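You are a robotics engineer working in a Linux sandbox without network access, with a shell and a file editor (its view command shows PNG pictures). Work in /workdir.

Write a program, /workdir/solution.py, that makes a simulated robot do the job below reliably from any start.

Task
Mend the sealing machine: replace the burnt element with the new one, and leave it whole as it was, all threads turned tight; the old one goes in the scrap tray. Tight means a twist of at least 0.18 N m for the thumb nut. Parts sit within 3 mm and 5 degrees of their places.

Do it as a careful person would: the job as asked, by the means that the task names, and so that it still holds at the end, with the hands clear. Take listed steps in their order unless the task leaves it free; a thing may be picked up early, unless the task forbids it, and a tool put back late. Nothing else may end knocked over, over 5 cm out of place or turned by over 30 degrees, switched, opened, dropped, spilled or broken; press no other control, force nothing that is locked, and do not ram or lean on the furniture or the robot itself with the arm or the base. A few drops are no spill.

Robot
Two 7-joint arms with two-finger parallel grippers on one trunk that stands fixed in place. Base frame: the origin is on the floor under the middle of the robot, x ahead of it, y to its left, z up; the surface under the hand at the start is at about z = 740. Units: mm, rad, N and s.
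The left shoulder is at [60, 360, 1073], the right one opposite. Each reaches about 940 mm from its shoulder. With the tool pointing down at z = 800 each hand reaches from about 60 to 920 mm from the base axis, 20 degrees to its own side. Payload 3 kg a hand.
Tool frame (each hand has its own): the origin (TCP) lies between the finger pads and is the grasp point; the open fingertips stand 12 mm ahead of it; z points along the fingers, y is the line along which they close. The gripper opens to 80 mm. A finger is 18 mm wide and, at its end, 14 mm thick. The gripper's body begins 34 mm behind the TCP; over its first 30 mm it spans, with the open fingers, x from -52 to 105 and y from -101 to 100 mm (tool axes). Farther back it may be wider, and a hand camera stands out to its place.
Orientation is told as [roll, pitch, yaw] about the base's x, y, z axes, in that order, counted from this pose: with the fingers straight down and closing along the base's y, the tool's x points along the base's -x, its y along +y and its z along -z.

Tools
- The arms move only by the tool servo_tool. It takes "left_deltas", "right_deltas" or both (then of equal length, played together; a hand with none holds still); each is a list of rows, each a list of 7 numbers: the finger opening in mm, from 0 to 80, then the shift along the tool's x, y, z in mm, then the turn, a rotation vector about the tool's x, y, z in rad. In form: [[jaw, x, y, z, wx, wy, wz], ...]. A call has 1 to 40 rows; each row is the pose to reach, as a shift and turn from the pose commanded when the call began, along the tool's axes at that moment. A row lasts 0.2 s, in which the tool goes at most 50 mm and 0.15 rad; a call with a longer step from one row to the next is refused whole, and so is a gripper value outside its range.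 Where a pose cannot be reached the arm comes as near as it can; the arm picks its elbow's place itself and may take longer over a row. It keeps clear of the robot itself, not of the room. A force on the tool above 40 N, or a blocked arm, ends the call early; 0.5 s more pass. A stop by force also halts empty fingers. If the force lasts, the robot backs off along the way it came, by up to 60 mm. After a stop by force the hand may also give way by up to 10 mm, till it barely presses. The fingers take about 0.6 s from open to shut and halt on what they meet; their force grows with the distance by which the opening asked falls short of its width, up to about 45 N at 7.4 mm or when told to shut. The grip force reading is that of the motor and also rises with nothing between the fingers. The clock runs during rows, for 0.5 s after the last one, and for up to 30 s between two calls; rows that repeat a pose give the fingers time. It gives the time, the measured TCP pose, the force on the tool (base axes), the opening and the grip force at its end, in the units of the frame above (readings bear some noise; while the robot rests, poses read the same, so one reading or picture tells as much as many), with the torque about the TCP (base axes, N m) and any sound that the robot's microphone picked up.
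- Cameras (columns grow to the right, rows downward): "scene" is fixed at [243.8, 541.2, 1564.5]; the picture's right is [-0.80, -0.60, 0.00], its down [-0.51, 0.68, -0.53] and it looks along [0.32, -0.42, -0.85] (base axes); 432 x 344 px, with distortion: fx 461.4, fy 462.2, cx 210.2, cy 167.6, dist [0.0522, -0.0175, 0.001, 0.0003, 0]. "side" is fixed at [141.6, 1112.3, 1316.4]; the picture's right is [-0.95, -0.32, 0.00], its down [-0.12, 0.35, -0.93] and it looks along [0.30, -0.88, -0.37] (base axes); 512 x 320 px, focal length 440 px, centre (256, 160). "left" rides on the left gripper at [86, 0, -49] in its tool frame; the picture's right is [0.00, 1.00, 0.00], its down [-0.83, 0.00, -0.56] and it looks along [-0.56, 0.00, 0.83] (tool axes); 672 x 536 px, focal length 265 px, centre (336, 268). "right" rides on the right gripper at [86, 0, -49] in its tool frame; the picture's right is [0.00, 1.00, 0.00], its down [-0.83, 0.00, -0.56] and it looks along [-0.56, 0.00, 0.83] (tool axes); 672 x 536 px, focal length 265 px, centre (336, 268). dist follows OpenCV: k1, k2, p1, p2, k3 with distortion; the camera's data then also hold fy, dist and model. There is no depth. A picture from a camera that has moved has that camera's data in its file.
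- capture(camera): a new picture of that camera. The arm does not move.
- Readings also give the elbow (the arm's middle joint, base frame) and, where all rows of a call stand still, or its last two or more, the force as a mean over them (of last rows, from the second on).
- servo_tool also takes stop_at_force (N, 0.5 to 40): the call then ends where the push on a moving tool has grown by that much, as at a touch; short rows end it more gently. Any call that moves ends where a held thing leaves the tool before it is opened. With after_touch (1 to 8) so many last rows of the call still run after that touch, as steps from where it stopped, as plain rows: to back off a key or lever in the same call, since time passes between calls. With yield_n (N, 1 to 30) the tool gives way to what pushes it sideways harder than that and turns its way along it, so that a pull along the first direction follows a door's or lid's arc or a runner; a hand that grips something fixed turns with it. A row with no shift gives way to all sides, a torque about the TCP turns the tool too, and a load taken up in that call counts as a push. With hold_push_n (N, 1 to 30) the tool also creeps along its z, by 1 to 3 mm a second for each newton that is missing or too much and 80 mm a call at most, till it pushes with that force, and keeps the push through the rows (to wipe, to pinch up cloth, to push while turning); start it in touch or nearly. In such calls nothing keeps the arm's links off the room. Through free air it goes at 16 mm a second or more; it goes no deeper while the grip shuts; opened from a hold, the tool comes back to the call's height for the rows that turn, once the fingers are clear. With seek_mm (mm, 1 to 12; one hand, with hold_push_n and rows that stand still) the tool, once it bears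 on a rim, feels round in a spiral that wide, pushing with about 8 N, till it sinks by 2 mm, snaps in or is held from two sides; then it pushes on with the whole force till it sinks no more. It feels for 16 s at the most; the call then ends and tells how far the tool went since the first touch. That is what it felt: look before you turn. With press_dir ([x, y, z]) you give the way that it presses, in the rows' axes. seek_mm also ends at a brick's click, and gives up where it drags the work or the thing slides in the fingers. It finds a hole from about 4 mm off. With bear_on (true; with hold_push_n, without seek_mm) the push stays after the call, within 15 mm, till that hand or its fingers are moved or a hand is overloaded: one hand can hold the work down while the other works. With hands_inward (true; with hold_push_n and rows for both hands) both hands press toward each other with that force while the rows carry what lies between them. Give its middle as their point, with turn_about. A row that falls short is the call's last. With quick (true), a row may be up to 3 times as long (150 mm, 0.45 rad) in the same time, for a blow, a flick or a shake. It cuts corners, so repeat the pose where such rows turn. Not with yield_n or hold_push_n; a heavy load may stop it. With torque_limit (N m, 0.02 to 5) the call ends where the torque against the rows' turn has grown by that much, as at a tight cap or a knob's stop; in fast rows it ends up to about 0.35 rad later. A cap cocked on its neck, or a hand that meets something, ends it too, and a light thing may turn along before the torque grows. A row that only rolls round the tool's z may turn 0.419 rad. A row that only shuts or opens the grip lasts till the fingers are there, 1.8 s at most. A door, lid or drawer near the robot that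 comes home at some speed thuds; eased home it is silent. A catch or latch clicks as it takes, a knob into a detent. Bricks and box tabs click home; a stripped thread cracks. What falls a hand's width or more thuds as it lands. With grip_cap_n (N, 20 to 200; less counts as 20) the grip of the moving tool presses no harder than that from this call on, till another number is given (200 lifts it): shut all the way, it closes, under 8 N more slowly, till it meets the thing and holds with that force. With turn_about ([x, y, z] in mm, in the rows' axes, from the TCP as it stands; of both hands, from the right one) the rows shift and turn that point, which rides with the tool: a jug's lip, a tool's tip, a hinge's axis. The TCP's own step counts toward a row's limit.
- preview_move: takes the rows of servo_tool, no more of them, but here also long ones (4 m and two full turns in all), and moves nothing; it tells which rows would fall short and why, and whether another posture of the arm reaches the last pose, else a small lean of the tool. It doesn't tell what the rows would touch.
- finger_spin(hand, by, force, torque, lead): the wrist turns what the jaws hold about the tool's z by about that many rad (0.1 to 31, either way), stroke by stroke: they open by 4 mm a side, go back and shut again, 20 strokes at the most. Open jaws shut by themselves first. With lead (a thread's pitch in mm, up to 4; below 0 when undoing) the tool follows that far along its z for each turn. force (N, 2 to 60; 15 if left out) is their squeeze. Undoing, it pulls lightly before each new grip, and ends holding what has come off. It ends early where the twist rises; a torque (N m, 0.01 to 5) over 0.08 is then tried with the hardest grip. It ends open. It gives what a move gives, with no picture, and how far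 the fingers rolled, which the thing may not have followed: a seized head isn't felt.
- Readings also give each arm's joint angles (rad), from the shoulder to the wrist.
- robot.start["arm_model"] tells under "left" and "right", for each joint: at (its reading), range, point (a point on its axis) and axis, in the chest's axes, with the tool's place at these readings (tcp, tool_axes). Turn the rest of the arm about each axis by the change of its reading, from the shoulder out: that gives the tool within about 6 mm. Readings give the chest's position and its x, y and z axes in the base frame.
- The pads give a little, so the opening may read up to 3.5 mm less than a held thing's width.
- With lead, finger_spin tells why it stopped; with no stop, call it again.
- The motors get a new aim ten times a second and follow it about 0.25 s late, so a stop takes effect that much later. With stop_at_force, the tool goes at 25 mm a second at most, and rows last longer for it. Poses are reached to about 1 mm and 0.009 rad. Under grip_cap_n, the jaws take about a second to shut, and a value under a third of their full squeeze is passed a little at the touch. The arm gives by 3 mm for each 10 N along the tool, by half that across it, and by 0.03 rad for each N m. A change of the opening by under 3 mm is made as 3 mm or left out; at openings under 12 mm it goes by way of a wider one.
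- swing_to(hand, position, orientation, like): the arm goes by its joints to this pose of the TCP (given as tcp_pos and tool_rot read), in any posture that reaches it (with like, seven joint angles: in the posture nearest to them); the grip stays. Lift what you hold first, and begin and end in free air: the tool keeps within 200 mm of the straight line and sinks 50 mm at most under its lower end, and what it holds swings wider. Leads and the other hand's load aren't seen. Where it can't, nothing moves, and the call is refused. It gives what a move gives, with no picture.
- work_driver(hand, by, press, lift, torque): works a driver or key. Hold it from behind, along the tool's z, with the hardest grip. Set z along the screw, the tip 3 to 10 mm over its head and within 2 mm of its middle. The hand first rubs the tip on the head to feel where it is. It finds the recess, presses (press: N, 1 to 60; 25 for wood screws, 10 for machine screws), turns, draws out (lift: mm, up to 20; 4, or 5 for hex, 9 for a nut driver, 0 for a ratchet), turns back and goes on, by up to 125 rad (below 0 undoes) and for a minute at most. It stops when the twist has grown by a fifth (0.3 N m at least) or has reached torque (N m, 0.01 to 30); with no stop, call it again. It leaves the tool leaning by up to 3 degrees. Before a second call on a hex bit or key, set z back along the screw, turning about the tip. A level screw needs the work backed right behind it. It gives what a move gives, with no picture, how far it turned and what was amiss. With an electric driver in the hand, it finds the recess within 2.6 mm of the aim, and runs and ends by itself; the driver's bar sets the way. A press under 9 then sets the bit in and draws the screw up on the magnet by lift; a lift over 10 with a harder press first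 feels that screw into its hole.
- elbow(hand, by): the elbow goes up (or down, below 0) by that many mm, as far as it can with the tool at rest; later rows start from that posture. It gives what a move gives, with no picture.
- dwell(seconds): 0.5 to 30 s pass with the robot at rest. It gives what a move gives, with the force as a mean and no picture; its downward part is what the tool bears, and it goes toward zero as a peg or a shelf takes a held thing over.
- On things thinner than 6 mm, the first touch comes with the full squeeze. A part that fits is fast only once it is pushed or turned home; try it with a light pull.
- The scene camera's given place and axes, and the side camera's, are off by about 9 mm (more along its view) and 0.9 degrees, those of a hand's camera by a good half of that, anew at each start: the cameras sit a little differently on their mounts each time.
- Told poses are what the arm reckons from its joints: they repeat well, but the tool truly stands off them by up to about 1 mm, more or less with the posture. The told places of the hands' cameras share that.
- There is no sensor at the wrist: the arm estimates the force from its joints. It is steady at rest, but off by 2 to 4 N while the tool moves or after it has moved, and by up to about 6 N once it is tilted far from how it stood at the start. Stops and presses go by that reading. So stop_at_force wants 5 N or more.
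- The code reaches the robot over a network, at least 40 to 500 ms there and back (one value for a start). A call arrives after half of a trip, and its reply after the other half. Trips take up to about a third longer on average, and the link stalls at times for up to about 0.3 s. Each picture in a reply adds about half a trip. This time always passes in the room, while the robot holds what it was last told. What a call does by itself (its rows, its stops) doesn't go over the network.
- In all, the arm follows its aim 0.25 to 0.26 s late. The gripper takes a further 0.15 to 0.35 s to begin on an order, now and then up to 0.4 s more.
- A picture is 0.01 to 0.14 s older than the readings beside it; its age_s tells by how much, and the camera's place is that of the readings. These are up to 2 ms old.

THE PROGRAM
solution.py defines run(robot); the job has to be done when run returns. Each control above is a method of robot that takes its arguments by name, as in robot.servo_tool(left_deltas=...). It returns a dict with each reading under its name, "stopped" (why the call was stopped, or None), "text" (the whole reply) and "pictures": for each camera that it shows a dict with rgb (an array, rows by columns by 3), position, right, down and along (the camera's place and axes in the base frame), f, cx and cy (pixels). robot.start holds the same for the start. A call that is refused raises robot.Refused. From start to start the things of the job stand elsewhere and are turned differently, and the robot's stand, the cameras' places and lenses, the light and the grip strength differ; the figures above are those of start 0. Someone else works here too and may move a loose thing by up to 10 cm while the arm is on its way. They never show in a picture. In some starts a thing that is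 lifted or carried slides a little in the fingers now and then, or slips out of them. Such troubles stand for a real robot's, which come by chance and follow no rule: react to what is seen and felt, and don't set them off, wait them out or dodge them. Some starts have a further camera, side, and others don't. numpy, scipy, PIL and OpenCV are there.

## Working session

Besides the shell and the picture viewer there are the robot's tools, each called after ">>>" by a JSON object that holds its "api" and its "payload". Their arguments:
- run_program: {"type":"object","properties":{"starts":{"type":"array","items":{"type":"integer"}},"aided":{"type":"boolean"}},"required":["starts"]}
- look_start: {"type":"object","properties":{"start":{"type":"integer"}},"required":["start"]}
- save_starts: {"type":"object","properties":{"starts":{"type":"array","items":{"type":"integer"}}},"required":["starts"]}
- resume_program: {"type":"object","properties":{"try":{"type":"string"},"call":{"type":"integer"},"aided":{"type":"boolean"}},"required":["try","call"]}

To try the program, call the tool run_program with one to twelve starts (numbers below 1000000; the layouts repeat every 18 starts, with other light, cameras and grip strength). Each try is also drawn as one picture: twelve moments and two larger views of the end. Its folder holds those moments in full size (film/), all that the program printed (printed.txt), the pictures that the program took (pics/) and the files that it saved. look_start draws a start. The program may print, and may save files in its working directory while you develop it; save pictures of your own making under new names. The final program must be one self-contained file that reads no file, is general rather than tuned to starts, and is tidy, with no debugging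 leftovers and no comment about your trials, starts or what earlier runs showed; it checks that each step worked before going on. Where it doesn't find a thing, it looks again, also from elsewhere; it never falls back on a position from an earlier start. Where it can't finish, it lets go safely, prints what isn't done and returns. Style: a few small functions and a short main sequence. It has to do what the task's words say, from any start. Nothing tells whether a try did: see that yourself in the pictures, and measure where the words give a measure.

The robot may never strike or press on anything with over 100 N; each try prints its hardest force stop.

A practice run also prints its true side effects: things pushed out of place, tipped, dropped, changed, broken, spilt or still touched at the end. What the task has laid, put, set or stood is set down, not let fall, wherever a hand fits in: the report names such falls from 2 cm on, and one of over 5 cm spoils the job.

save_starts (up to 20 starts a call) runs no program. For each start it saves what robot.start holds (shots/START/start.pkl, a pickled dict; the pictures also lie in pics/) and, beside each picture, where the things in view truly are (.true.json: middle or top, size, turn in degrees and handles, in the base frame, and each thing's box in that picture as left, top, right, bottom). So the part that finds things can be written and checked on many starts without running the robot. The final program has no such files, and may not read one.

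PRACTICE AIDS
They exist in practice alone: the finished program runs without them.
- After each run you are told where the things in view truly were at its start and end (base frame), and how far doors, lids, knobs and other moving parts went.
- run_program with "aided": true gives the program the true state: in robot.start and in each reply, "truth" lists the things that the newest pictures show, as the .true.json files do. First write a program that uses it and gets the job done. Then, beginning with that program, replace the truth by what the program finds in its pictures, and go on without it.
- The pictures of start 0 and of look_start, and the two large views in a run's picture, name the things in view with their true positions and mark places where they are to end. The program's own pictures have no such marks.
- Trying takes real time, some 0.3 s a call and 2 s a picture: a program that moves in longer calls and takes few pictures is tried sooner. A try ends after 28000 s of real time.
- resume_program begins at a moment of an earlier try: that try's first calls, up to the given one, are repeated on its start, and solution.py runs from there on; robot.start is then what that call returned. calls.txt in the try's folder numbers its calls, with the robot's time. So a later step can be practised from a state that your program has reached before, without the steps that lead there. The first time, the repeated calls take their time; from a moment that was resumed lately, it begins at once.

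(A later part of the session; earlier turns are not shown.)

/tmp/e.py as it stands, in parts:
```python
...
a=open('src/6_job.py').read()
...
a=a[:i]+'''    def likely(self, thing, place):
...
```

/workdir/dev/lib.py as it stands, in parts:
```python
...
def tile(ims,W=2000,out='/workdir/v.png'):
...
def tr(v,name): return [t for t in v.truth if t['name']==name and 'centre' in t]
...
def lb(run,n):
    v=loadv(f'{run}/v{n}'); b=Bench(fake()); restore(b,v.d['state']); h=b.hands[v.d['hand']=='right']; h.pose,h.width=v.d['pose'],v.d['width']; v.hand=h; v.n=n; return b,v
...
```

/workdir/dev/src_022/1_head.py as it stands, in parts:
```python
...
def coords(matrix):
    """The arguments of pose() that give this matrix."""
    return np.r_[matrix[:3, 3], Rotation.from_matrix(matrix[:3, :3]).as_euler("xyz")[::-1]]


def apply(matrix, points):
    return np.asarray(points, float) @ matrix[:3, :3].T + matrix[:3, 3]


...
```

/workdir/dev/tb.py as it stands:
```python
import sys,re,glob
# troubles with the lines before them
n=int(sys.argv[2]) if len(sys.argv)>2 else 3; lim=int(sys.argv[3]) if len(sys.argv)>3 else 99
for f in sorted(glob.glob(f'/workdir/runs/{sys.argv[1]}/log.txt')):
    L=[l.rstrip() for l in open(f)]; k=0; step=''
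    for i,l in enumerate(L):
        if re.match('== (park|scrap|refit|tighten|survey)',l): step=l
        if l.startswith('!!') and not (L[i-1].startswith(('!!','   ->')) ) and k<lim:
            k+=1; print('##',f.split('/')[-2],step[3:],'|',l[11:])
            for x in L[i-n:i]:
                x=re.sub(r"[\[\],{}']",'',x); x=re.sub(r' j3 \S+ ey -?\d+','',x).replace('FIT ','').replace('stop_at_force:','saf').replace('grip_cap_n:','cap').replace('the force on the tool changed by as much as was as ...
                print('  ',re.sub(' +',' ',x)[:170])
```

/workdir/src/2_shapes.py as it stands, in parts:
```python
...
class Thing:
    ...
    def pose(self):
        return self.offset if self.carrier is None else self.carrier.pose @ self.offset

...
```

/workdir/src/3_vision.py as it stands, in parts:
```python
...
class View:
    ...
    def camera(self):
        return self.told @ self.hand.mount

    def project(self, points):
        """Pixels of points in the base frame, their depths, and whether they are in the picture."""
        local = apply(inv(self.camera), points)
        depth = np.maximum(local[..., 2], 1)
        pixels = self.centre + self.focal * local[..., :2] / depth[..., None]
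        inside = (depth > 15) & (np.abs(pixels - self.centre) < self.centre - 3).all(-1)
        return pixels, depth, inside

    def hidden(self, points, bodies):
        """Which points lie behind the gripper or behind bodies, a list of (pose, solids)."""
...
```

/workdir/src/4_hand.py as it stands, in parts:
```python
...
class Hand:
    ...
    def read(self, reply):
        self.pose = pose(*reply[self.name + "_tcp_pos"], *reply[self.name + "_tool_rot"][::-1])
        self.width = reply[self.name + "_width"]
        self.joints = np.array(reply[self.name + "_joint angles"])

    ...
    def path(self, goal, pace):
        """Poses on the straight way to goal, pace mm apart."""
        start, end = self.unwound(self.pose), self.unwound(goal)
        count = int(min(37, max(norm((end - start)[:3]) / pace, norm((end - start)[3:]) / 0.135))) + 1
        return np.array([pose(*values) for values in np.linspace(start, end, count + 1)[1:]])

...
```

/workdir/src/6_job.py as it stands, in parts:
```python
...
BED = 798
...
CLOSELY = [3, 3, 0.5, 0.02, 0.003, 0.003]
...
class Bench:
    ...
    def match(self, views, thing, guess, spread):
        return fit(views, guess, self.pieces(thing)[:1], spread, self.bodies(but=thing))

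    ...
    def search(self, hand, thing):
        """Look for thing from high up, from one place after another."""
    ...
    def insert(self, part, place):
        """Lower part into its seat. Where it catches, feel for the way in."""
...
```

>>> {"api": "run_program", "payload": {"starts": [13,14,15,16,17,27], "aided": true}}

```text
start 13: the program ran to its end; ended at 2302 s after 897 calls; force stops 0; side effects: none; picture: runs/024_start13/film.png
truly, at the start (base frame, mm): sealing machine middle [542.0, 6.0, 795.0], turned -57.0 degrees; new element middle [555.0, 320.0, 760.0], turned 11.0 degrees; tape cover middle [537.0, 26.0, 804.0], turned -57.0 degrees; clamp frame middle [537.0, 26.0, 805.0], turned -57.0 degrees; press arm middle [544.0, 15.0, 834.0], turned -57.0 degrees; thumb nut middle [473.0, 124.0, 809.0], turned -57.0 degrees; thumb nut middle [600.0, -72.0, 809.0], turned -57.0 degrees; burnt element middle [537.0, 26.0, 802.0], turned -57.0 degrees; scrap tray top [507.0, -225.0, 744.0], turned 90.0 degrees; scrap tray middle [507.0, -225.0, 752.0], turned -90.0 degrees; spares rest middle [555.0, 320.0, 748.0], turned -79.0 degrees; leaflet middle [815.0, 124.0, 873.0], turned -99.0 degrees
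truly, at the end (base frame, mm): sealing machine middle [540.0, 5.0, 795.0], turned -58.0 degrees; new element middle [535.0, 26.0, 802.0], turned -58.0 degrees; tape cover middle [535.0, 26.0, 804.0], turned -58.0 degrees; clamp frame middle [535.0, 26.0, 805.0], turned -58.0 degrees; press arm middle [541.0, 14.0, 834.0], turned -58.0 degrees; thumb nut middle [472.0, 124.0, 809.0], turned 84.0 degrees; thumb nut middle [597.0, -74.0, 808.0], turned -1.0 degrees; burnt element middle [503.0, -226.0, 748.0], turned 1.0 degrees; scrap tray top [507.0, -225.0, 744.0], turned 90.0 degrees; scrap tray middle [507.0, -225.0, 752.0], turned -90.0 degrees; spares rest middle [555.0, 320.0, 748.0], turned -79.0 degrees
Trying again: a part slipped out of the left hand.
Trying again: the press arm does not go down.
Trying again: the fingers did not get round the press arm.
Trying again: the press arm does not go down.
Trying again: there is no room for the press arm.
Trying again: the fingers did not get round the press arm.

start 14: the program ran to its end; ended at 1526 s after 574 calls; force stops 0; side effects: mend arm is still touched; picture: runs/024_start14/film.png
truly, at the start (base frame, mm): sealing machine middle [568.0, 13.0, 795.0], turned -87.0 degrees; new element middle [552.0, 357.0, 760.0], turned 15.0 degrees; tape cover middle [573.0, 33.0, 804.0], turned -87.0 degrees; clamp frame middle [573.0, 33.0, 805.0], turned -87.0 degrees; press arm middle [573.0, 20.0, 834.0], turned -87.0 degrees; thumb nut middle [566.0, 150.0, 809.0], turned -87.0 degrees; thumb nut middle [579.0, -83.0, 809.0], turned -87.0 degrees; burnt element middle [573.0, 33.0, 802.0], turned -87.0 degrees; scrap tray top [506.0, -242.0, 744.0], turned 91.0 degrees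; scrap tray middle [506.0, -242.0, 752.0], turned -89.0 degrees; spares rest middle [552.0, 357.0, 748.0], turned -75.0 degrees; leaflet middle [810.0, 47.0, 873.0], turned -102.0 degrees
truly, at the end (base frame, mm): sealing machine middle [568.0, 14.0, 795.0], turned -87.0 degrees; new element middle [574.0, 34.0, 802.0], turned -87.0 degrees; tape cover middle [574.0, 35.0, 804.0], turned -87.0 degrees; clamp frame middle [574.0, 35.0, 805.0], turned -87.0 degrees; press arm middle [575.0, 15.0, 873.0], turned -87.0 degrees; thumb nut middle [567.0, 151.0, 809.0], turned 69.0 degrees; thumb nut middle [579.0, -83.0, 808.0], turned -21.0 degrees; burnt element middle [497.0, -241.0, 748.0], turned 2.0 degrees; scrap tray top [506.0, -242.0, 744.0], turned 91.0 degrees; leaflet middle [810.0, 47.0, 873.0], turned -102.0 degrees; scrap tray middle [506.0, -242.0, 752.0], turned -89.0 degrees; spares rest middle [552.0, 357.0, 748.0], turned -75.0 degrees
Trying again: the press arm does not go down.
Trying again: there is no room for the press arm.
Trying again: there is no room for the press arm.
Trying again: there is no room for the press arm.
Trying again: there is no room for the press arm.
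Trying again: there is no room for the press arm.
Trying again: there is no room for the press arm.
Stopped: there is no room for the press arm. Not done: refit the press arm
Trying again: there is no room for the press arm.
Trying again: there is no room for the press arm.
Trying again: there is no room for the press arm.
Trying again: there is no room for the press arm.
Trying again: there is no room for the press arm.
Trying again: there is no room for the press arm.
Trying again: there is no room for the press arm.
The hands are not clear: there is no room for the press arm.

start 15: the program ran to its end; ended at 32 s after 12 calls; force stops 0; side effects: none; picture: runs/024_start15/film.png
truly, at the start (base frame, mm): sealing machine middle [635.0, 7.0, 795.0], turned -142.0 degrees; new element middle [608.0, 375.0, 760.0], turned 16.0 degrees; tape cover middle [655.0, 14.0, 804.0], turned -142.0 degrees; clamp frame middle [655.0, 14.0, 805.0], turned -142.0 degrees; press arm middle [645.0, 6.0, 834.0], turned -142.0 degrees; thumb nut middle [747.0, 87.0, 809.0], turned -142.0 degrees; thumb nut middle [563.0, -58.0, 809.0], turned -142.0 degrees; burnt element middle [655.0, 14.0, 802.0], turned -142.0 degrees; scrap tray top [638.0, -247.0, 744.0], turned 70.0 degrees; scrap tray middle [638.0, -247.0, 752.0], turned -110.0 degrees; spares rest middle [608.0, 375.0, 748.0], turned -74.0 degrees
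truly, at the end (base frame, mm): sealing machine middle [635.0, 7.0, 795.0], turned -142.0 degrees; new element middle [608.0, 375.0, 760.0], turned 16.0 degrees; tape cover middle [655.0, 14.0, 804.0], turned -142.0 degrees; clamp frame middle [655.0, 14.0, 805.0], turned -142.0 degrees; press arm middle [645.0, 6.0, 834.0], turned -142.0 degrees; thumb nut middle [747.0, 87.0, 809.0], turned -142.0 degrees; thumb nut middle [563.0, -58.0, 809.0], turned -142.0 degrees; burnt element middle [655.0, 14.0, 802.0], turned -142.0 degrees; scrap tray top [638.0, -247.0, 744.0], turned 70.0 degrees; leaflet middle [945.0, 39.0, 873.0], turned -101.0 degrees; scrap tray middle [638.0, -247.0, 752.0], turned -110.0 degrees; spares rest middle [608.0, 375.0, 748.0], turned -74.0 degrees
Stopped: row 1 steps farther than a row can; nothing moved. Not done: park the press arm, park the thumb nut, park the thumb nut, park the clamp frame, park the tape cover, scrap the burnt element, refit the new element, refit the tape cover, refit the clamp frame, refit the thumb nut, refit the thumb nut, tighten the thumb nut, tighten the thumb nut, refit the press arm
The hands are not clear: row 1 steps farther than a row can; nothing moved.

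start 16: the program ran to its end; ended at 1499 s after 589 calls; force stops 0; side effects: none; picture: runs/024_start16/film.png
truly, at the start (base frame, mm): sealing machine middle [626.0, 4.0, 795.0], turned -138.0 degrees; new element middle [648.0, 341.0, 760.0], turned -18.0 degrees; tape cover middle [645.0, 12.0, 804.0], turned -138.0 degrees; clamp frame middle [645.0, 12.0, 805.0], turned -138.0 degrees; press arm middle [635.0, 4.0, 834.0], turned -138.0 degrees; thumb nut middle [732.0, 90.0, 809.0], turned -138.0 degrees; thumb nut middle [558.0, -65.0, 809.0], turned -138.0 degrees; burnt element middle [645.0, 12.0, 802.0], turned -138.0 degrees; scrap tray top [620.0, -250.0, 744.0], turned 103.0 degrees; scrap tray middle [620.0, -250.0, 752.0], turned -77.0 degrees; spares rest middle [648.0, 341.0, 748.0], turned -108.0 degrees
truly, at the end (base frame, mm): sealing machine middle [626.0, 3.0, 795.0], turned -138.0 degrees; new element middle [646.0, 12.0, 802.0], turned 42.0 degrees; tape cover middle [646.0, 12.0, 804.0], turned -139.0 degrees; clamp frame middle [646.0, 12.0, 805.0], turned -138.0 degrees; press arm middle [635.0, 3.0, 834.0], turned -138.0 degrees; thumb nut middle [733.0, 90.0, 809.0], turned 34.0 degrees; thumb nut middle [558.0, -66.0, 808.0], turned 161.0 degrees; burnt element middle [615.0, -251.0, 748.0], turned -167.0 degrees; scrap tray top [620.0, -250.0, 744.0], turned 103.0 degrees; scrap tray middle [620.0, -250.0, 752.0], turned -77.0 degrees; spares rest middle [648.0, 341.0, 748.0], turned -108.0 degrees
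Trying again: the press arm is not where it was.

start 17: the program ran to its end; ended at 1579 s after 581 calls; force stops 0; side effects: none; picture: runs/024_start17/film.png
truly, at the start (base frame, mm): sealing machine middle [469.0, -8.0, 795.0], turned -101.0 degrees; new element middle [479.0, 366.0, 760.0], turned -13.0 degrees; tape cover middle [479.0, 10.0, 804.0], turned -101.0 degrees; clamp frame middle [479.0, 10.0, 805.0], turned -101.0 degrees; press arm middle [477.0, -2.0, 834.0], turned -101.0 degrees; thumb nut middle [502.0, 125.0, 809.0], turned -101.0 degrees; thumb nut middle [456.0, -104.0, 809.0], turned -101.0 degrees; burnt element middle [479.0, 10.0, 802.0], turned -101.0 degrees; scrap tray top [548.0, -251.0, 744.0], turned 90.0 degrees; leaflet middle [810.0, 45.0, 873.0], turned -74.0 degrees; scrap tray middle [548.0, -251.0, 752.0], turned -90.0 degrees; spares rest middle [479.0, 366.0, 748.0], turned -103.0 degrees
truly, at the end (base frame, mm): sealing machine middle [465.0, -8.0, 795.0], turned -102.0 degrees; new element middle [476.0, 10.0, 802.0], turned 78.0 degrees; tape cover middle [476.0, 10.0, 804.0], turned -102.0 degrees; clamp frame middle [476.0, 11.0, 805.0], turned -102.0 degrees; press arm middle [473.0, -2.0, 834.0], turned -102.0 degrees; thumb nut middle [500.0, 125.0, 809.0], turned 50.0 degrees; thumb nut middle [451.0, -104.0, 808.0], turned -42.0 degrees; burnt element middle [561.0, -251.0, 748.0], turned 0.0 degrees; scrap tray top [548.0, -251.0, 744.0], turned 90.0 degrees; spares rest middle [479.0, 366.0, 748.0], turned -103.0 degrees; scrap tray middle [548.0, -251.0, 752.0], turned -90.0 degrees
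Trying again: the fingers did not get round the press arm.

start 27: the program ran to its end; ended at 1537 s after 657 calls; force stops 0; side effects: none; picture: runs/024_start27/film.png
truly, at the start (base frame, mm): sealing machine middle [354.0, 21.0, 795.0], turned -90.0 degrees; new element middle [391.0, 347.0, 760.0], turned -17.0 degrees; tape cover middle [360.0, 41.0, 804.0], turned -90.0 degrees; clamp frame middle [360.0, 41.0, 805.0], turned -90.0 degrees; press arm middle [360.0, 28.0, 834.0], turned -90.0 degrees; thumb nut middle [360.0, 158.0, 809.0], turned -90.0 degrees; scrap tray top [440.0, -237.0, 744.0], turned 95.0 degrees; scrap tray middle [440.0, -237.0, 752.0], turned -85.0 degrees; spares rest middle [391.0, 347.0, 748.0], turned -107.0 degrees; leaflet middle [738.0, 32.0, 873.0], turned -79.0 degrees
truly, at the end (base frame, mm): sealing machine middle [354.0, 20.0, 795.0], turned -91.0 degrees; new element middle [361.0, 40.0, 802.0], turned 89.0 degrees; tape cover middle [362.0, 39.0, 804.0], turned -91.0 degrees; clamp frame middle [361.0, 40.0, 805.0], turned -91.0 degrees; press arm middle [360.0, 27.0, 834.0], turned -91.0 degrees; thumb nut middle [362.0, 157.0, 809.0], turned 40.0 degrees; thumb nut middle [359.0, -77.0, 809.0], turned -57.0 degrees; burnt element middle [442.0, -239.0, 748.0], turned -175.0 degrees; scrap tray top [440.0, -237.0, 744.0], turned 95.0 degrees; spares rest middle [391.0, 347.0, 748.0], turned -107.0 degrees; scrap tray middle [440.0, -237.0, 752.0], turned -85.0 degrees
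Trying again: the thumb nut does not sit right.
Trying again: the press arm does not sit right.
```

```bash
cd /workdir && tail -n 5 runs/024_start15/log.txt | cut -c1-220; python3 dev/tb.py '024_start14' 15 1; python3 dev/tb.py '024_start1[67]' 5 1; python3 dev/tb.py '024_start27' 14 2 | grep -v "machine s"; grep -c "leant\|REFUSED" runs/024*/log.txt
```

```text
   FIT v4 machine s20 q0.68 at 653.3 17.9 795.2 | -2475 -5 10  d 0.1 0.0 -2.8 | -0 -5 10
   FIT v2 machine s2 q0.62 at 655.2 14.9 797.5 | -2469 0 -0  d 0.0 -0.0 -0.5 | -2 0 -0
   FIT v3 machine s2 q0.70 at 655.0 14.8 797.8 | -2468 -2 -1  d 0.2 -0.0 -0.2 | -0 -2 -1
   FIT v4 machine s2 q0.66 at 655.1 14.8 798.2 | -2466 -2 -0  d 0.1 0.0 0.2 | 1 -2 -0
END 22.0 10 14.747735117
## 024_start14 refit press arm c514 t1408 cpu76 | set_down the press arm does not go down
    c560 t1501 r n5 574.2 28.0 851.7 1.628 0.005 0.0 w 32.0 F 0.6 -0.6 -3.4 Tz -0.05
    c561 t1502 r n3 574.5 33.4 851.3 1.62 0.007 0.0 w 32.0 F 0.3 -0.8 -3.3 Tz 0.13
    c562 t1504 r n3 574.6 33.3 851.6 1.629 0.007 0.0 w 32.0 F -0.1 -0.8 -3.2 Tz 0.12
    c563 t1505 r n3 574.6 33.3 851.7 1.62 0.009 0.0 w 32.0 F 0.4 -0.4 -3.0 Tz 0.15
    c564 t1506 r n3 574.6 33.2 851.8 1.629 0.009 0.0 w 32.0 F 0.2 -0.7 -2.6 Tz 0.08
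    c565 t1508 r n3 574.6 33.2 851.7 1.629 0.009 0.0 w 32.0 F 0.3 -0.7 -2.7 Tz 0.08
    c566 t1509 r n3 574.1 33.8 852.0 1.62 0.009 0.0 w 32.0 F 0.1 -0.7 -2.6 Tz 0.05
    c567 t1510 r n3 574.6 33.0 850.9 1.62 0.009 0.0 w 32.0 F -0.3 0.0 -3.1 Tz 0.2
    c568 t1512 r n3 574.6 33.0 851.2 1.629 0.011 0.0 w 32.0 F 0.3 -0.3 -3.5 Tz 0.09
    c569 t1515 r n25 saf 6 574.2 33.3 844.2 1.627 0.011 -0.002 w 32.0 F -0.3 0.6 -3.0 Tz 0.29 X stopped in row 12 (right hand): touch
    c570 t1517 r n5 574.3 32.9 851.9 1.627 0.011 -0.004 w 32.0 F -0.1 -0.2 -4.2 Tz -0.06
    c571 t1518 r n3 574.3 26.8 852.0 1.627 0.011 -0.004 w 32.0 F -0.4 -0.1 -3.3 Tz 0.14
    c572 t1520 r n3 574.7 25.8 852.1 1.627 0.011 -0.004 w 32.0 F -0.9 -0.1 -3.0 Tz 0.12
    c573 t1523 r n26 saf 6 574.8 25.3 843.9 1.63 0.005 -0.002 w 32.0 F 1.2 -0.6 -3.5 Tz 0.3 X stopped in row 12 (right hand): touch
    c574 t1526 r n10 574.6 25.9 873.4 1.63 0.005 -0.003 w 32.0 F 0.2 0.2 -4.4 Tz -0.1
## 024_start16 refit press arm c526 t1383 cpu105 | take the press arm is not where it was
    c540 t1410 r n5 729.6 -389.6 821.6 0.178 0.0 0.0 w 51.8 F -0.5 0.1 -0.6 Tz -0.05
    c541 t1414 r n14 saf 8 729.2 -389.2 765.2 0.168 0.0 0.0 w 51.8 F -0.4 0.0 1.9 Tz 0.0
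   LOOK v94 c542 right 729.4 -389.0 765.3 | 168 -1 1
    v94 press arm s3 q0.02 at 734.0 -388.3 740.0 | 176 0 -0 d -0.0 0.2 -0.0 | 1 -0 -0
    v94 press arm s4 q0.49 at 734.8 -392.7 748.4 | 176 -17 3 d 0.0 -4.3 8.4 | 2 -18 3
## 024_start17 park press arm c28 t78 cpu32 | take the fingers did not get round the press arm
    c34 t95 r n3 477.2 5.9 873.8 1.371 0.003 0.002 w 52.0 F -0.8 0.3 3.0 Tz 0.14
    c35 t98 r n10 saf 8 477.4 5.1 836.1 1.379 -0.003 -0.004 w 52.0 F 0.3 0.1 3.8 Tz 0.23
   LOOK v13 c36 right 476.8 5.6 836.5 | 1379 -3 -5
    v13 press arm s3 q0.73 at 478.3 10.4 810.6 | 1378 -2 0 d 0.2 -0.2 -0.6 | 4 -2 0
    v13 press arm s4 q0.89 at 478.2 10.2 817.3 | 1376 0 0 d 0.0 -0.1 6.1 | 3 -0 0
## 024_start27 tighten thumb nut c521 t1284 cpu78 | tighten the thumb nut does not sit right
    v87 thumb nut s4 q0.70 at 362.7 155.8 803.3 | -1598 -20 2 d -0.0 -0.8 2.0 | 1 -17 1
    c535 t1307 l n3 362.5 156.0 823.2 -1.606 0.0 -0.002 w 45.0 F 1.8 -0.5 1.0 Tz 0.25
    c536 t1308 l n3 362.5 156.0 823.2 -1.597 0.0 -0.002 w 45.0 F 1.8 -0.6 0.8 Tz 0.13
    c537 t1309 l n2 cap 200 362.3 157.1 823.1 -1.597 0.0 -0.002 w 33.1 F 1.9 -0.8 0.7 Tz 0.09
    c538 t1311 l n7 363.0 155.9 822.9 -2.147 0.005 0.003 w 33.1 F 1.0 -0.3 1.0 Tz 0.2
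    c539 t1312 l n3 363.0 155.9 822.9 -2.145 0.005 0.003 w 33.1 F 1.1 -0.2 1.1 Tz 0.19
    c540 t1321 l n24 cap 200 361.3 156.0 823.1 -2.138 0.003 0.002 w 24.5 F -3.8 -2.1 1.8 Tz 0.49
    c541 t1322 l n2 cap 200 361.3 156.0 823.1 -2.136 0.003 0.002 w 32.4 F 1.8 -0.6 0.3 Tz 0.11
    c542 t1325 l n9 364.1 156.3 823.9 -1.211 0.002 0.003 w 32.4 F 1.5 0.2 0.0 Tz 0.1
    c543 t1337 l spin 363.0 155.2 824.0 -1.243 X fingers rolled: 0.017 strokes: 2 stopped: the twist at the wrist rose to the torque asked for
    c544 t1338 l n5 362.7 156.1 823.2 -1.592 0.002 -0.001 w 38.9 F 0.8 -0.8 0.6 Tz 0.14
   LOOK v88 c545 left 363.3 155.6 823.5 | -1590 1 3
    v88 thumb nut s3 q0.70 at 362.2 156.6 802.9 | -1599 -0 0 d -2.9 -1.3 -0.1 | -0 -0 0
    v88 thumb nut s4 q0.69 at 362.3 156.4 802.9 | -1599 -10 1 d -2.7 -1.3 -0.1 | -1 -10 1
## 024_start27 refit press arm c566 t1388 cpu79 | refit the press arm does not sit right
    c604 t1451 r n3 360.2 33.3 868.1 1.553 -0.004 -0.002 w 32.0 F 0.1 0.7 -2.1 Tz 0.11
    c605 t1452 r n3 358.9 33.9 868.3 1.562 -0.003 -0.002 w 32.0 F 0.5 0.6 -2.2 Tz 0.11
    c606 t1454 r n3 359.9 34.4 868.7 1.562 -0.003 -0.002 w 32.0 F 0.7 1.1 -2.4 Tz 0.12
    c607 t1460 r n40 saf 6 360.4 35.1 838.9 1.562 0.001 0.0 w 32.0 F 0.2 2.1 0.0 Tz 0.16 X stopped in row 32 (right hand): touch
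    c608 t1462 r n2 cap 200 360.8 34.0 838.8 1.562 -0.007 0.002 w 42.1 F 0.6 0.2 1.3 Tz 0.13
    c609 t1464 r n6 360.1 33.6 868.6 1.562 -0.007 0.002 w 42.1 F 0.7 -0.3 -2.0 Tz -0.05
    -> set_down machine 0.0 0.0 13.0 | 3142 0 0
    c610 t1465 r n5 359.9 33.6 900.3 1.562 -0.007 0.002 w 42.1 F 1.0 1.2 -0.8 Tz 0.07
    c611 t1466 r n3 360.4 34.7 900.1 1.562 0.002 0.0 w 42.1 F 1.1 1.4 0.0 Tz 0.05
   LOOK v98 c612 right 360.5 33.6 900.2 | 1560 5 1
    v98 press arm s3 q0.73 at 361.7 38.1 811.2 | 1567 1 0 d -0.8 -0.7 0.2 | 5 1 0
    v98 press arm s4 q0.93 at 361.2 38.8 809.3 | 1562 -12 -0 d -0.2 -0.2 -1.7 | -0 -12 -0
runs/024_start13/log.txt:0
runs/024_start14/log.txt:0
runs/024_start15/log.txt:0
runs/024_start16/log.txt:0
runs/024_start17/log.txt:0
runs/024_start27/log.txt:0
```

```bash
cd /workdir && for r in 024_start14 024_start13 024_start16 024_start17 024_start27; do echo $r; awk '/== refit press arm/{n=1} n' runs/$r/log.txt | grep -E "stop_at_force': 6|press arm s2|FIT.*machine s3" | sed -E "s/.*n[0-9]+ \{'stop_at_force': 6\}//; s/ Tz.*//; s/ +FIT//" | head -14 | cut -c1-110; done
cat > /tmp/t.py <<'EOF'
import sys,re,glob; sys.path.insert(0,'/workdir/dev')
from lib import *
ims=[]
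for run,n in (('024_start14',3),('024_start14',4),('024_start14',8),('024_start14',9),('024_start16',8),('024_start16',9)):
    b,v=lb(run,n); b2,_=lb(run,12); v.hand.mount=b2.hands[v.d['hand']=='right'].mount
    px=v.project(apply(b2.machine.pose,[[163,0,42]]))[0][0].astype(int)
    im=v.rgb[max(px[1]-45,0):px[1]+45,max(px[0]-45,0):px[0]+45,::-1]
    if im.size: ims.append(cv2.resize(np.clip((im/255.)**.6*255,0,255).astype('u1'),None,fx=5,fy=5,interpolation=cv2.INTER_CUBIC)[::-1,::-1])
tile(ims,1400)
EOF
python3 /tmp/t.py
```

```text
024_start14
 v90 machine s3 q0.85 at 574.2 34.7 798.0 | -1517 0 0  d -0.7 0.6 0.0 | -1 0 0
 v90 machine s3 q0.86 at 574.2 34.7 798.0 | -1517 0 0  d -0.0 -0.0 0.0 | 0 0 0
 v93 press arm s2 q0.92 at 574.3 33.6 874.3 | 1625 -3 -1  d -0.1 0.2 0.1 | 0 -7 -0
 v94 press arm s2 q0.93 at 574.6 34.6 849.3 | 1626 -3 -1  d -0.3 -0.0 0.0 | -0 -1 0
 [575.2, 28.9, 844.0] [1.625, 0.01, 0.0] w 32.0 F [1.1, -1.6, -2.6]
 [574.8, 31.8, 844.4] [1.625, 0.01, 0.0] w 32.0 F [0.4, 1.7, -1.5]
 [574.5, 27.6, 843.8] [1.628, 0.005, 0.0] w 32.0 F [0.1, -0.3, -2.2]
 [574.2, 33.3, 844.2] [1.627, 0.011, -0.002] w 32.0 F [-0.3, 0.6, -3.0]
 [574.8, 25.3, 843.9] [1.63, 0.005, -0.002] w 32.0 F [1.2, -0.6, -3.5]
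024_start13
 v102 machine s3 q0.48 at 533.2 25.0 798.0 | -1007 1 -0  d 0.2 -1.3 0.0 | 2 1 -0
 v102 machine s3 q0.93 at 533.4 24.6 798.0 | -1007 1 -0  d -0.2 -1.6 0.0 | -3 1 -0
 v105 press arm s2 q0.93 at 531.2 25.4 874.4 | 2143 -7 -2  d -0.2 -0.0 0.8 | 6 -3 -0
 v106 press arm s2 q0.92 at 533.9 24.0 849.1 | 2143 5 2  d -0.1 0.0 0.0 | 0 -1 -0
 [537.2, 19.7, 844.6] [2.124, 0.012, 0.001] w 31.8 F [1.1, 0.9, -1.2]
 [534.7, 21.2, 844.8] [2.133, 0.007, -0.002] w 31.8 F [-0.2, 0.8, -0.8]
 [537.5, 18.7, 843.7] [2.136, -0.003, 0.0] w 31.8 F [1.7, 0.3, -2.1]
 [534.9, 23.2, 843.2] [2.133, -0.005, 0.002] w 31.8 F [-0.7, 0.3, -0.2]
 [537.4, 16.8, 844.1] [2.134, 0.005, 0.001] w 31.8 F [-0.2, 0.2, -1.1]
 v107 press arm s2 q0.07 at 812.3 -264.5 875.7 | 2325 -2 3  d 0.0 0.1 -0.2 | -2 -1 -0
 v108 press arm s2 q0.81 at 814.7 -264.9 777.7 | 2329 4 -5  d -0.2 -0.0 0.0 | 0 1 0
 [814.6, -266.2, 765.3] [2.321, -0.092, 0.004] w 31.8 F [1.1, 0.3, -2.1]
 v110 machine s3 q0.94 at 533.4 24.7 798.0 | -1007 1 -0  d -0.1 -0.0 -0.0 | 0 1 -0
 v110 machine s3 q0.92 at 533.4 24.7 798.0 | -1007 1 -0  d 0.0 -0.0 -0.0 | 0 1 -0
024_start16
 v92 machine s3 q0.75 at 646.3 12.8 797.9 | -2411 1 -0  d -1.1 -0.2 -0.1 | 2 1 -0
 v92 machine s3 q0.74 at 646.3 12.8 797.9 | -2411 1 -0  d -0.0 0.0 -0.1 | 0 1 -0
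 v96 machine s3 q0.81 at 646.2 12.8 798.1 | -2411 1 -0  d 0.0 -0.1 0.1 | 0 1 -0
 v96 machine s3 q0.81 at 646.2 12.8 798.1 | -2411 1 -0  d -0.0 -0.0 0.1 | 0 1 -0
 v97 press arm s20 q0.93 at 672.6 -407.1 739.9 | 173 3 -1  d -6.2 2.8 -0.1 | 23 3 -1
 v97 press arm s20 q0.59 at 654.1 -410.4 740.1 | -2969 0 -0  d -1.7 -2.4 0.1 | 22 0 -0
 v97 press arm s20 q0.47 at 701.5 -402.1 740.0 | 173 1 -0  d -5.9 -7.3 -0.0 | 23 1 -0
 v97 press arm s20 q0.55 at 654.9 -410.2 740.0 | -2969 -3 -0  d 26.5 8.3 -0.0 | 23 -3 -0
 v97 press arm s20 q0.50 at 731.0 -397.0 740.1 | 172 1 -0  d -4.2 6.7 0.1 | 22 1 -0
 v97 press arm s20 q0.10 at 708.2 -399.1 739.8 | -2933 0 0  d 0.4 -8.0 -0.2 | 58 0 0
 v97 press arm s20 q0.48 at 731.0 -397.0 740.0 | 172 1 0  d -4.4 -5.3 -0.0 | 2 0 0
 v100 press arm s2 q0.85 at 644.8 13.7 875.7 | 742 -9 4  d 0.0 0.1 -0.1 | 4 -4 -0
 v101 press arm s2 q0.74 at 645.8 12.4 849.5 | 733 1 -2  d -0.3 -0.2 0.5 | -1 -3 1
 [643.1, 10.2, 835.9] [0.731, 0.004, -0.002] w 32.0 F [-0.4, -1.1, -0.8]
024_start17
 v93 machine s3 q0.81 at 474.6 11.0 798.1 | -1778 0 -0  d 0.4 -0.1 0.1 | 17 0 -0
 v93 machine s3 q0.78 at 474.5 10.8 798.1 | -1777 1 -0  d 0.2 -0.0 0.1 | 0 1 -0
 v96 press arm s2 q0.95 at 474.2 12.3 874.0 | 1367 2 -3  d 0.1 0.2 -0.3 | 3 -1 -1
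 v97 press arm s2 q0.91 at 474.0 10.8 848.5 | 1367 2 -4  d 0.1 0.0 -0.1 | 0 1 -0
 [474.3, 5.4, 835.8] [1.365, 0.001, 0.005] w 32.0 F [-0.2, 0.0, 0.3]
 v98 machine s3 q0.98 at 474.8 11.2 797.9 | -1778 0 0  d -0.4 0.2 -0.1 | -1 0 0
 v98 machine s3 q0.99 at 474.9 11.4 797.9 | -1778 0 0  d -0.2 0.0 -0.1 | 0 0 0
024_start27
 v93 machine s3 q0.80 at 360.5 39.3 798.0 | -1579 0 -0  d -1.6 0.3 0.0 | 16 0 -0
 v93 machine s3 q0.79 at 360.5 39.3 798.0 | -1579 0 -0  d -0.0 -0.0 0.0 | 0 0 -0
 v96 press arm s2 q0.96 at 360.3 38.6 873.1 | 1566 1 -1  d 0.1 -0.6 -0.2 | 3 1 1
 v97 press arm s2 q0.95 at 360.1 39.5 849.5 | 1566 1 -1  d 0.1 -0.0 -0.1 | -0 0 -0
 [360.4, 35.1, 838.9] [1.562, 0.001, 0.0] w 32.0 F [0.2, 2.1, 0.0]
 v98 machine s3 q0.96 at 361.0 39.0 798.1 | -1580 -0 -0  d 0.2 0.5 0.1 | -0 -0 -0
 v98 machine s3 q1.00 at 361.0 38.9 798.1 | -1580 -0 -0  d 0.1 0.0 0.1 | -0 -0 -0
 v100 machine s3 q0.99 at 361.0 39.1 798.0 | -1580 0 -0  d -0.2 -0.0 0.0 | 0 0 -0
 v100 machine s3 q1.00 at 361.0 39.2 798.0 | -1580 0 -0  d -0.1 -0.0 0.0 | 0 0 -0
 v101 machine s3 q1.00 at 360.8 39.0 798.0 | -1580 0 0  d 0.2 -0.2 -0.0 | -0 0 0
 v101 machine s3 q1.00 at 360.8 38.9 798.0 | -1580 0 0  d 0.1 0.0 -0.0 | -0 0 0
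 v103 press arm s2 q0.94 at 360.3 38.0 874.3 | 1564 0 4  d 0.0 -0.6 0.9 | 3 -0 2
 v104 press arm s2 q0.94 at 361.3 38.7 848.6 | 1556 0 4  d 0.1 0.0 0.0 | -0 -1 -0
 [359.9, 33.8, 835.9] [1.56, -0.003, -0.003] w 32.0 F [0.2, 0.4, -2.0]
```

View /workdir/v.png

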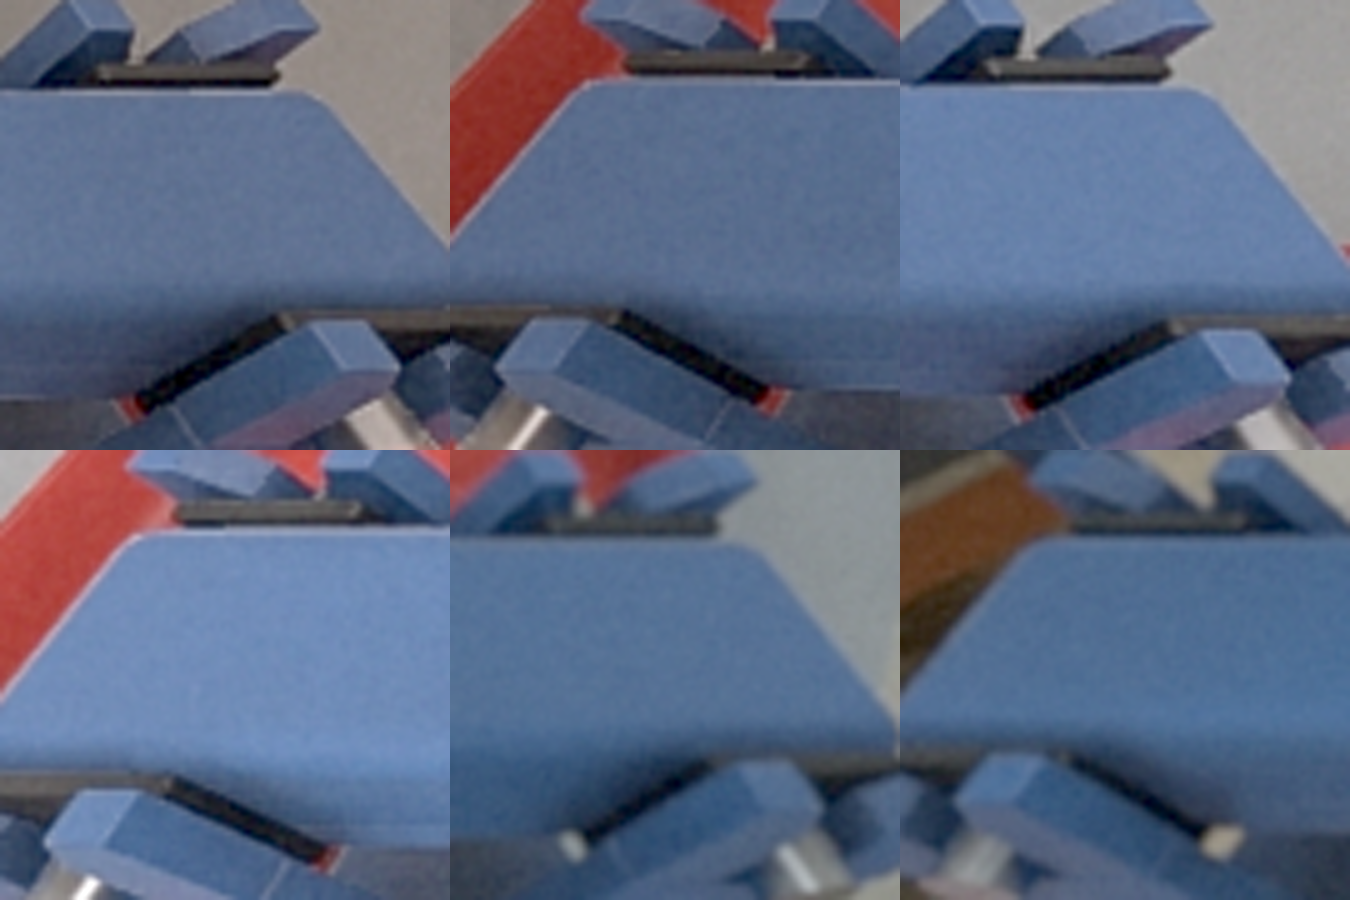

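```bash
cd /workdir && cat > /tmp/t.py <<'EOF'
import sys,re,glob; sys.path.insert(0,'/workdir/dev')
from lib import *
def crop(v,p,size=26):
    px,d,_=v.project(np.array([p])); px=px[0].astype(int); r=int(size*v.focal/d[0])+1
    im=v.rgb[max(px[1]-r,0):px[1]+r,max(px[0]-r,0):px[0]+r,::-1]
    return cv2.resize(np.clip((im/255.)**.6*255,0,255).astype('u1'),None,fx=200/r,fy=200/r,interpolation=cv2.INTER_CUBIC)[::-1,::-1]
F=[];A=[]
for run in ('024_start14','024_start13','023_start10','023_start9','024_start27'):
    for f in glob.glob(f'runs/{run}/v*.pkl'):
        n=int(re.search(r'v(\d+)',f.split('/')[-1])[1])
        if n<12 or n>30 and not (run in('023_start10','024_start13') and n>85): continue
        b,v=lb(run,n)
        if b.arm.carrier is not b.machine:
            p=apply(b.machine.pose,[163,0,40]); _,d,ins=v.project(p[None])
            if ins[0] and not v.hidden(p[None],[])[0]: F.append((norm(p-v.camera[:3,3]),run,n,crop(v,p,42)))
        if b.arm.carrier is None and v.truth and tr(v,'press arm'):
            t=tr(v,'press arm')[0]; y=np.radians(t['yaw']); p=np.array(t['centre'])+150*np.array([np.cos(y),np.sin(y),0]); _,d,ins=v.project(p[None])
            if ins[0] and not v.hidden(p[None],[])[0]: A.append((norm(p-v.camera[:3,3]),run,n,crop(v,p,42)))
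F.sort(key=lambda x:x[0]); A.sort(key=lambda x:x[0]); F=F[:16:4]
print([x[:3] for x in F+A[:4]])
tile([x[3] for x in F+A[:4]],1620)
EOF
python3 /tmp/t.py
```

```text
[(np.float64(40.49341484866422), '024_start13', 20), (np.float64(49.57483477775787), '023_start10', 18), (np.float64(101.33682606995833), '024_start13', 95), (np.float64(105.94183157856908), '024_start13', 92), (np.float64(194.66998426125636), '023_start9', 16), (np.float64(254.2244323619642), '023_start9', 15), (np.float64(272.2248859830619), '024_start13', 135), (np.float64(278.04005442999886), '024_start13', 116)]
```

View /workdir/v.png

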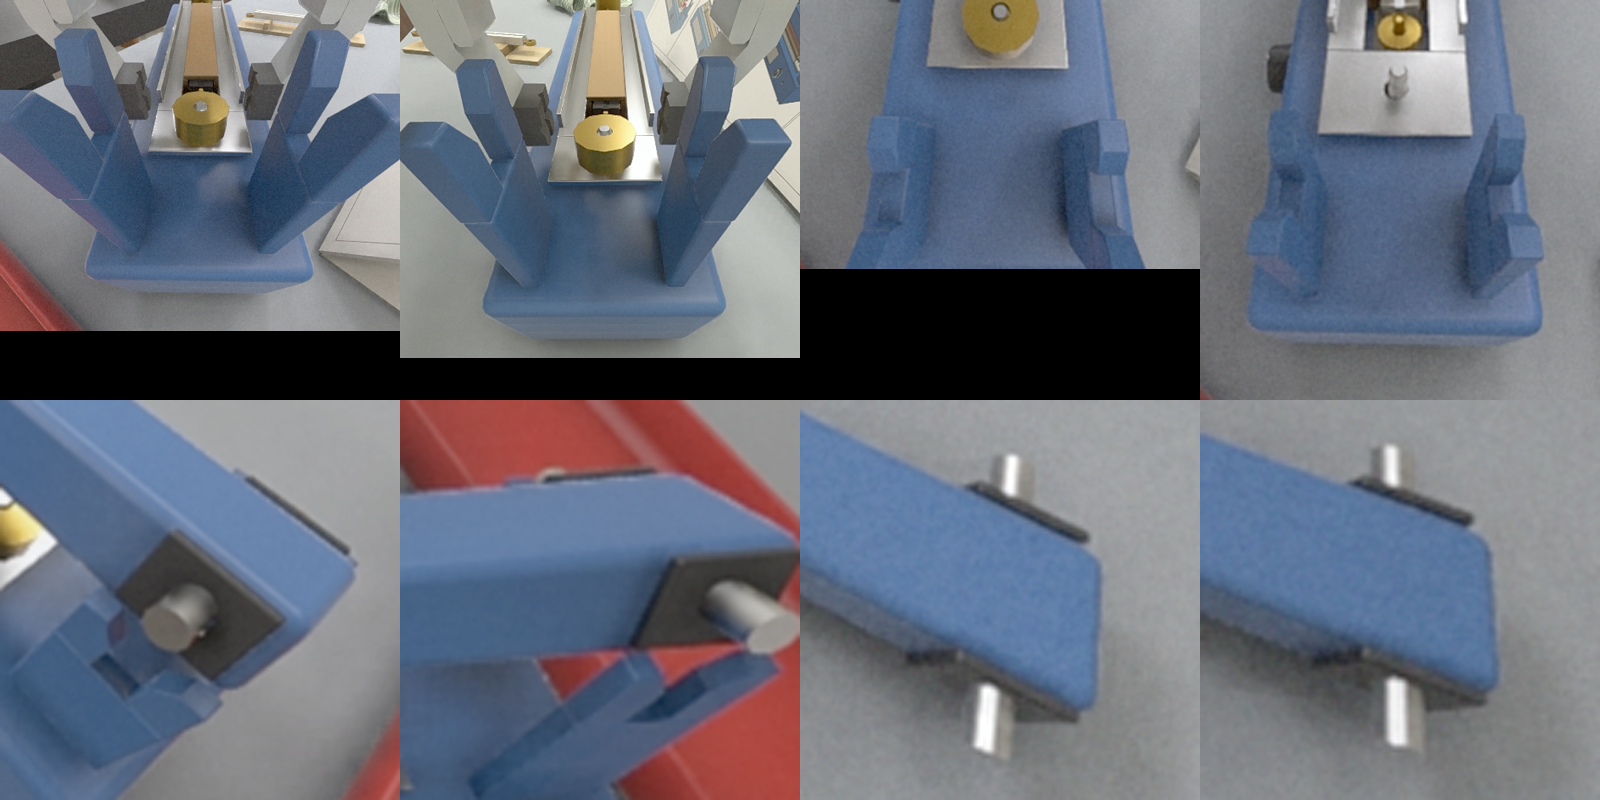

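```bash
cd /workdir && cat > /tmp/t.py <<'EOF'
import sys,re,glob,collections; sys.path.insert(0,'/workdir/dev')
from lib import *
R=collections.defaultdict(list)
for run in ('024_start16','024_start17','024_start27','024_start14','023_start4','023_start12'):
    L=open(f'runs/{run}/log.txt').read(); seen=set()
    for m in re.finditer(r'FIT v(\d+) (press arm|thumb nut|clamp frame|tape cover|\w+ element) s3 q(\S+) at (\S+) (\S+) (\S+) \| (\S+)',L):
        n=int(m[1])
        if n in seen or float(m[6])<790: continue
        seen.add(n); b,v=lb(run,n); p=min([p for p in b.parts if p.name==m[2] and p.offset is not None],key=lambda p:norm(p.pose[:2,3]-[float(m[4]),float(m[5])]))
        if p.carrier is not b.machine: continue
        z=coords(p.seat)[2]+BED-(6 if p in b.nuts and float(m[6])<806 else 0)
        g=pose(float(m[4]),float(m[5]),z,float(m[7])/1e3); L_=p.high[0]*.8
        if p in b.nuts: alt=[g@pose(z=6),g@pose(z=-6)]
        else: a={'press arm':.097,'clamp frame':.064}.get(p.name,.05); alt=[g@pose(s*L_)@pose(pitch=-s*a)@pose(-s*L_) for s in (1,-1)]
        R[p.name,v.hand.pose[2,3]>880].append([b.match([v],p,x,CLOSELY)[1] for x in [g]+alt])
for k in sorted(R): a=np.array(R[k]); print(k,len(a),'true min/med',a[:,0].min().round(2),np.median(a[:,0]).round(2),'wrong med/max',np.median(a[:,1:]).round(2),a[:,1:].max().round(2))
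EOF
python3 /tmp/t.py
```

```text
('clamp frame', np.False_) 6 true min/med 0.62 0.68 wrong med/max 0.32 0.49
('clamp frame', np.True_) 12 true min/med 0.62 0.77 wrong med/max 0.66 0.79
('new element', np.True_) 6 true min/med 0.65 0.77 wrong med/max 0.65 0.79
('press arm', np.False_) 8 true min/med 0.39 0.8 wrong med/max 0.37 0.45
('press arm', np.True_) 14 true min/med 0.61 0.73 wrong med/max 0.52 0.62
('tape cover', np.False_) 6 true min/med 0.78 0.83 wrong med/max 0.47 0.66
('tape cover', np.True_) 12 true min/med 0.87 0.92 wrong med/max 0.71 0.84
('thumb nut', np.False_) 38 true min/med 0.65 0.78 wrong med/max 0.22 0.39
('thumb nut', np.True_) 37 true min/med 0.5 0.8 wrong med/max 0.58 0.78
```

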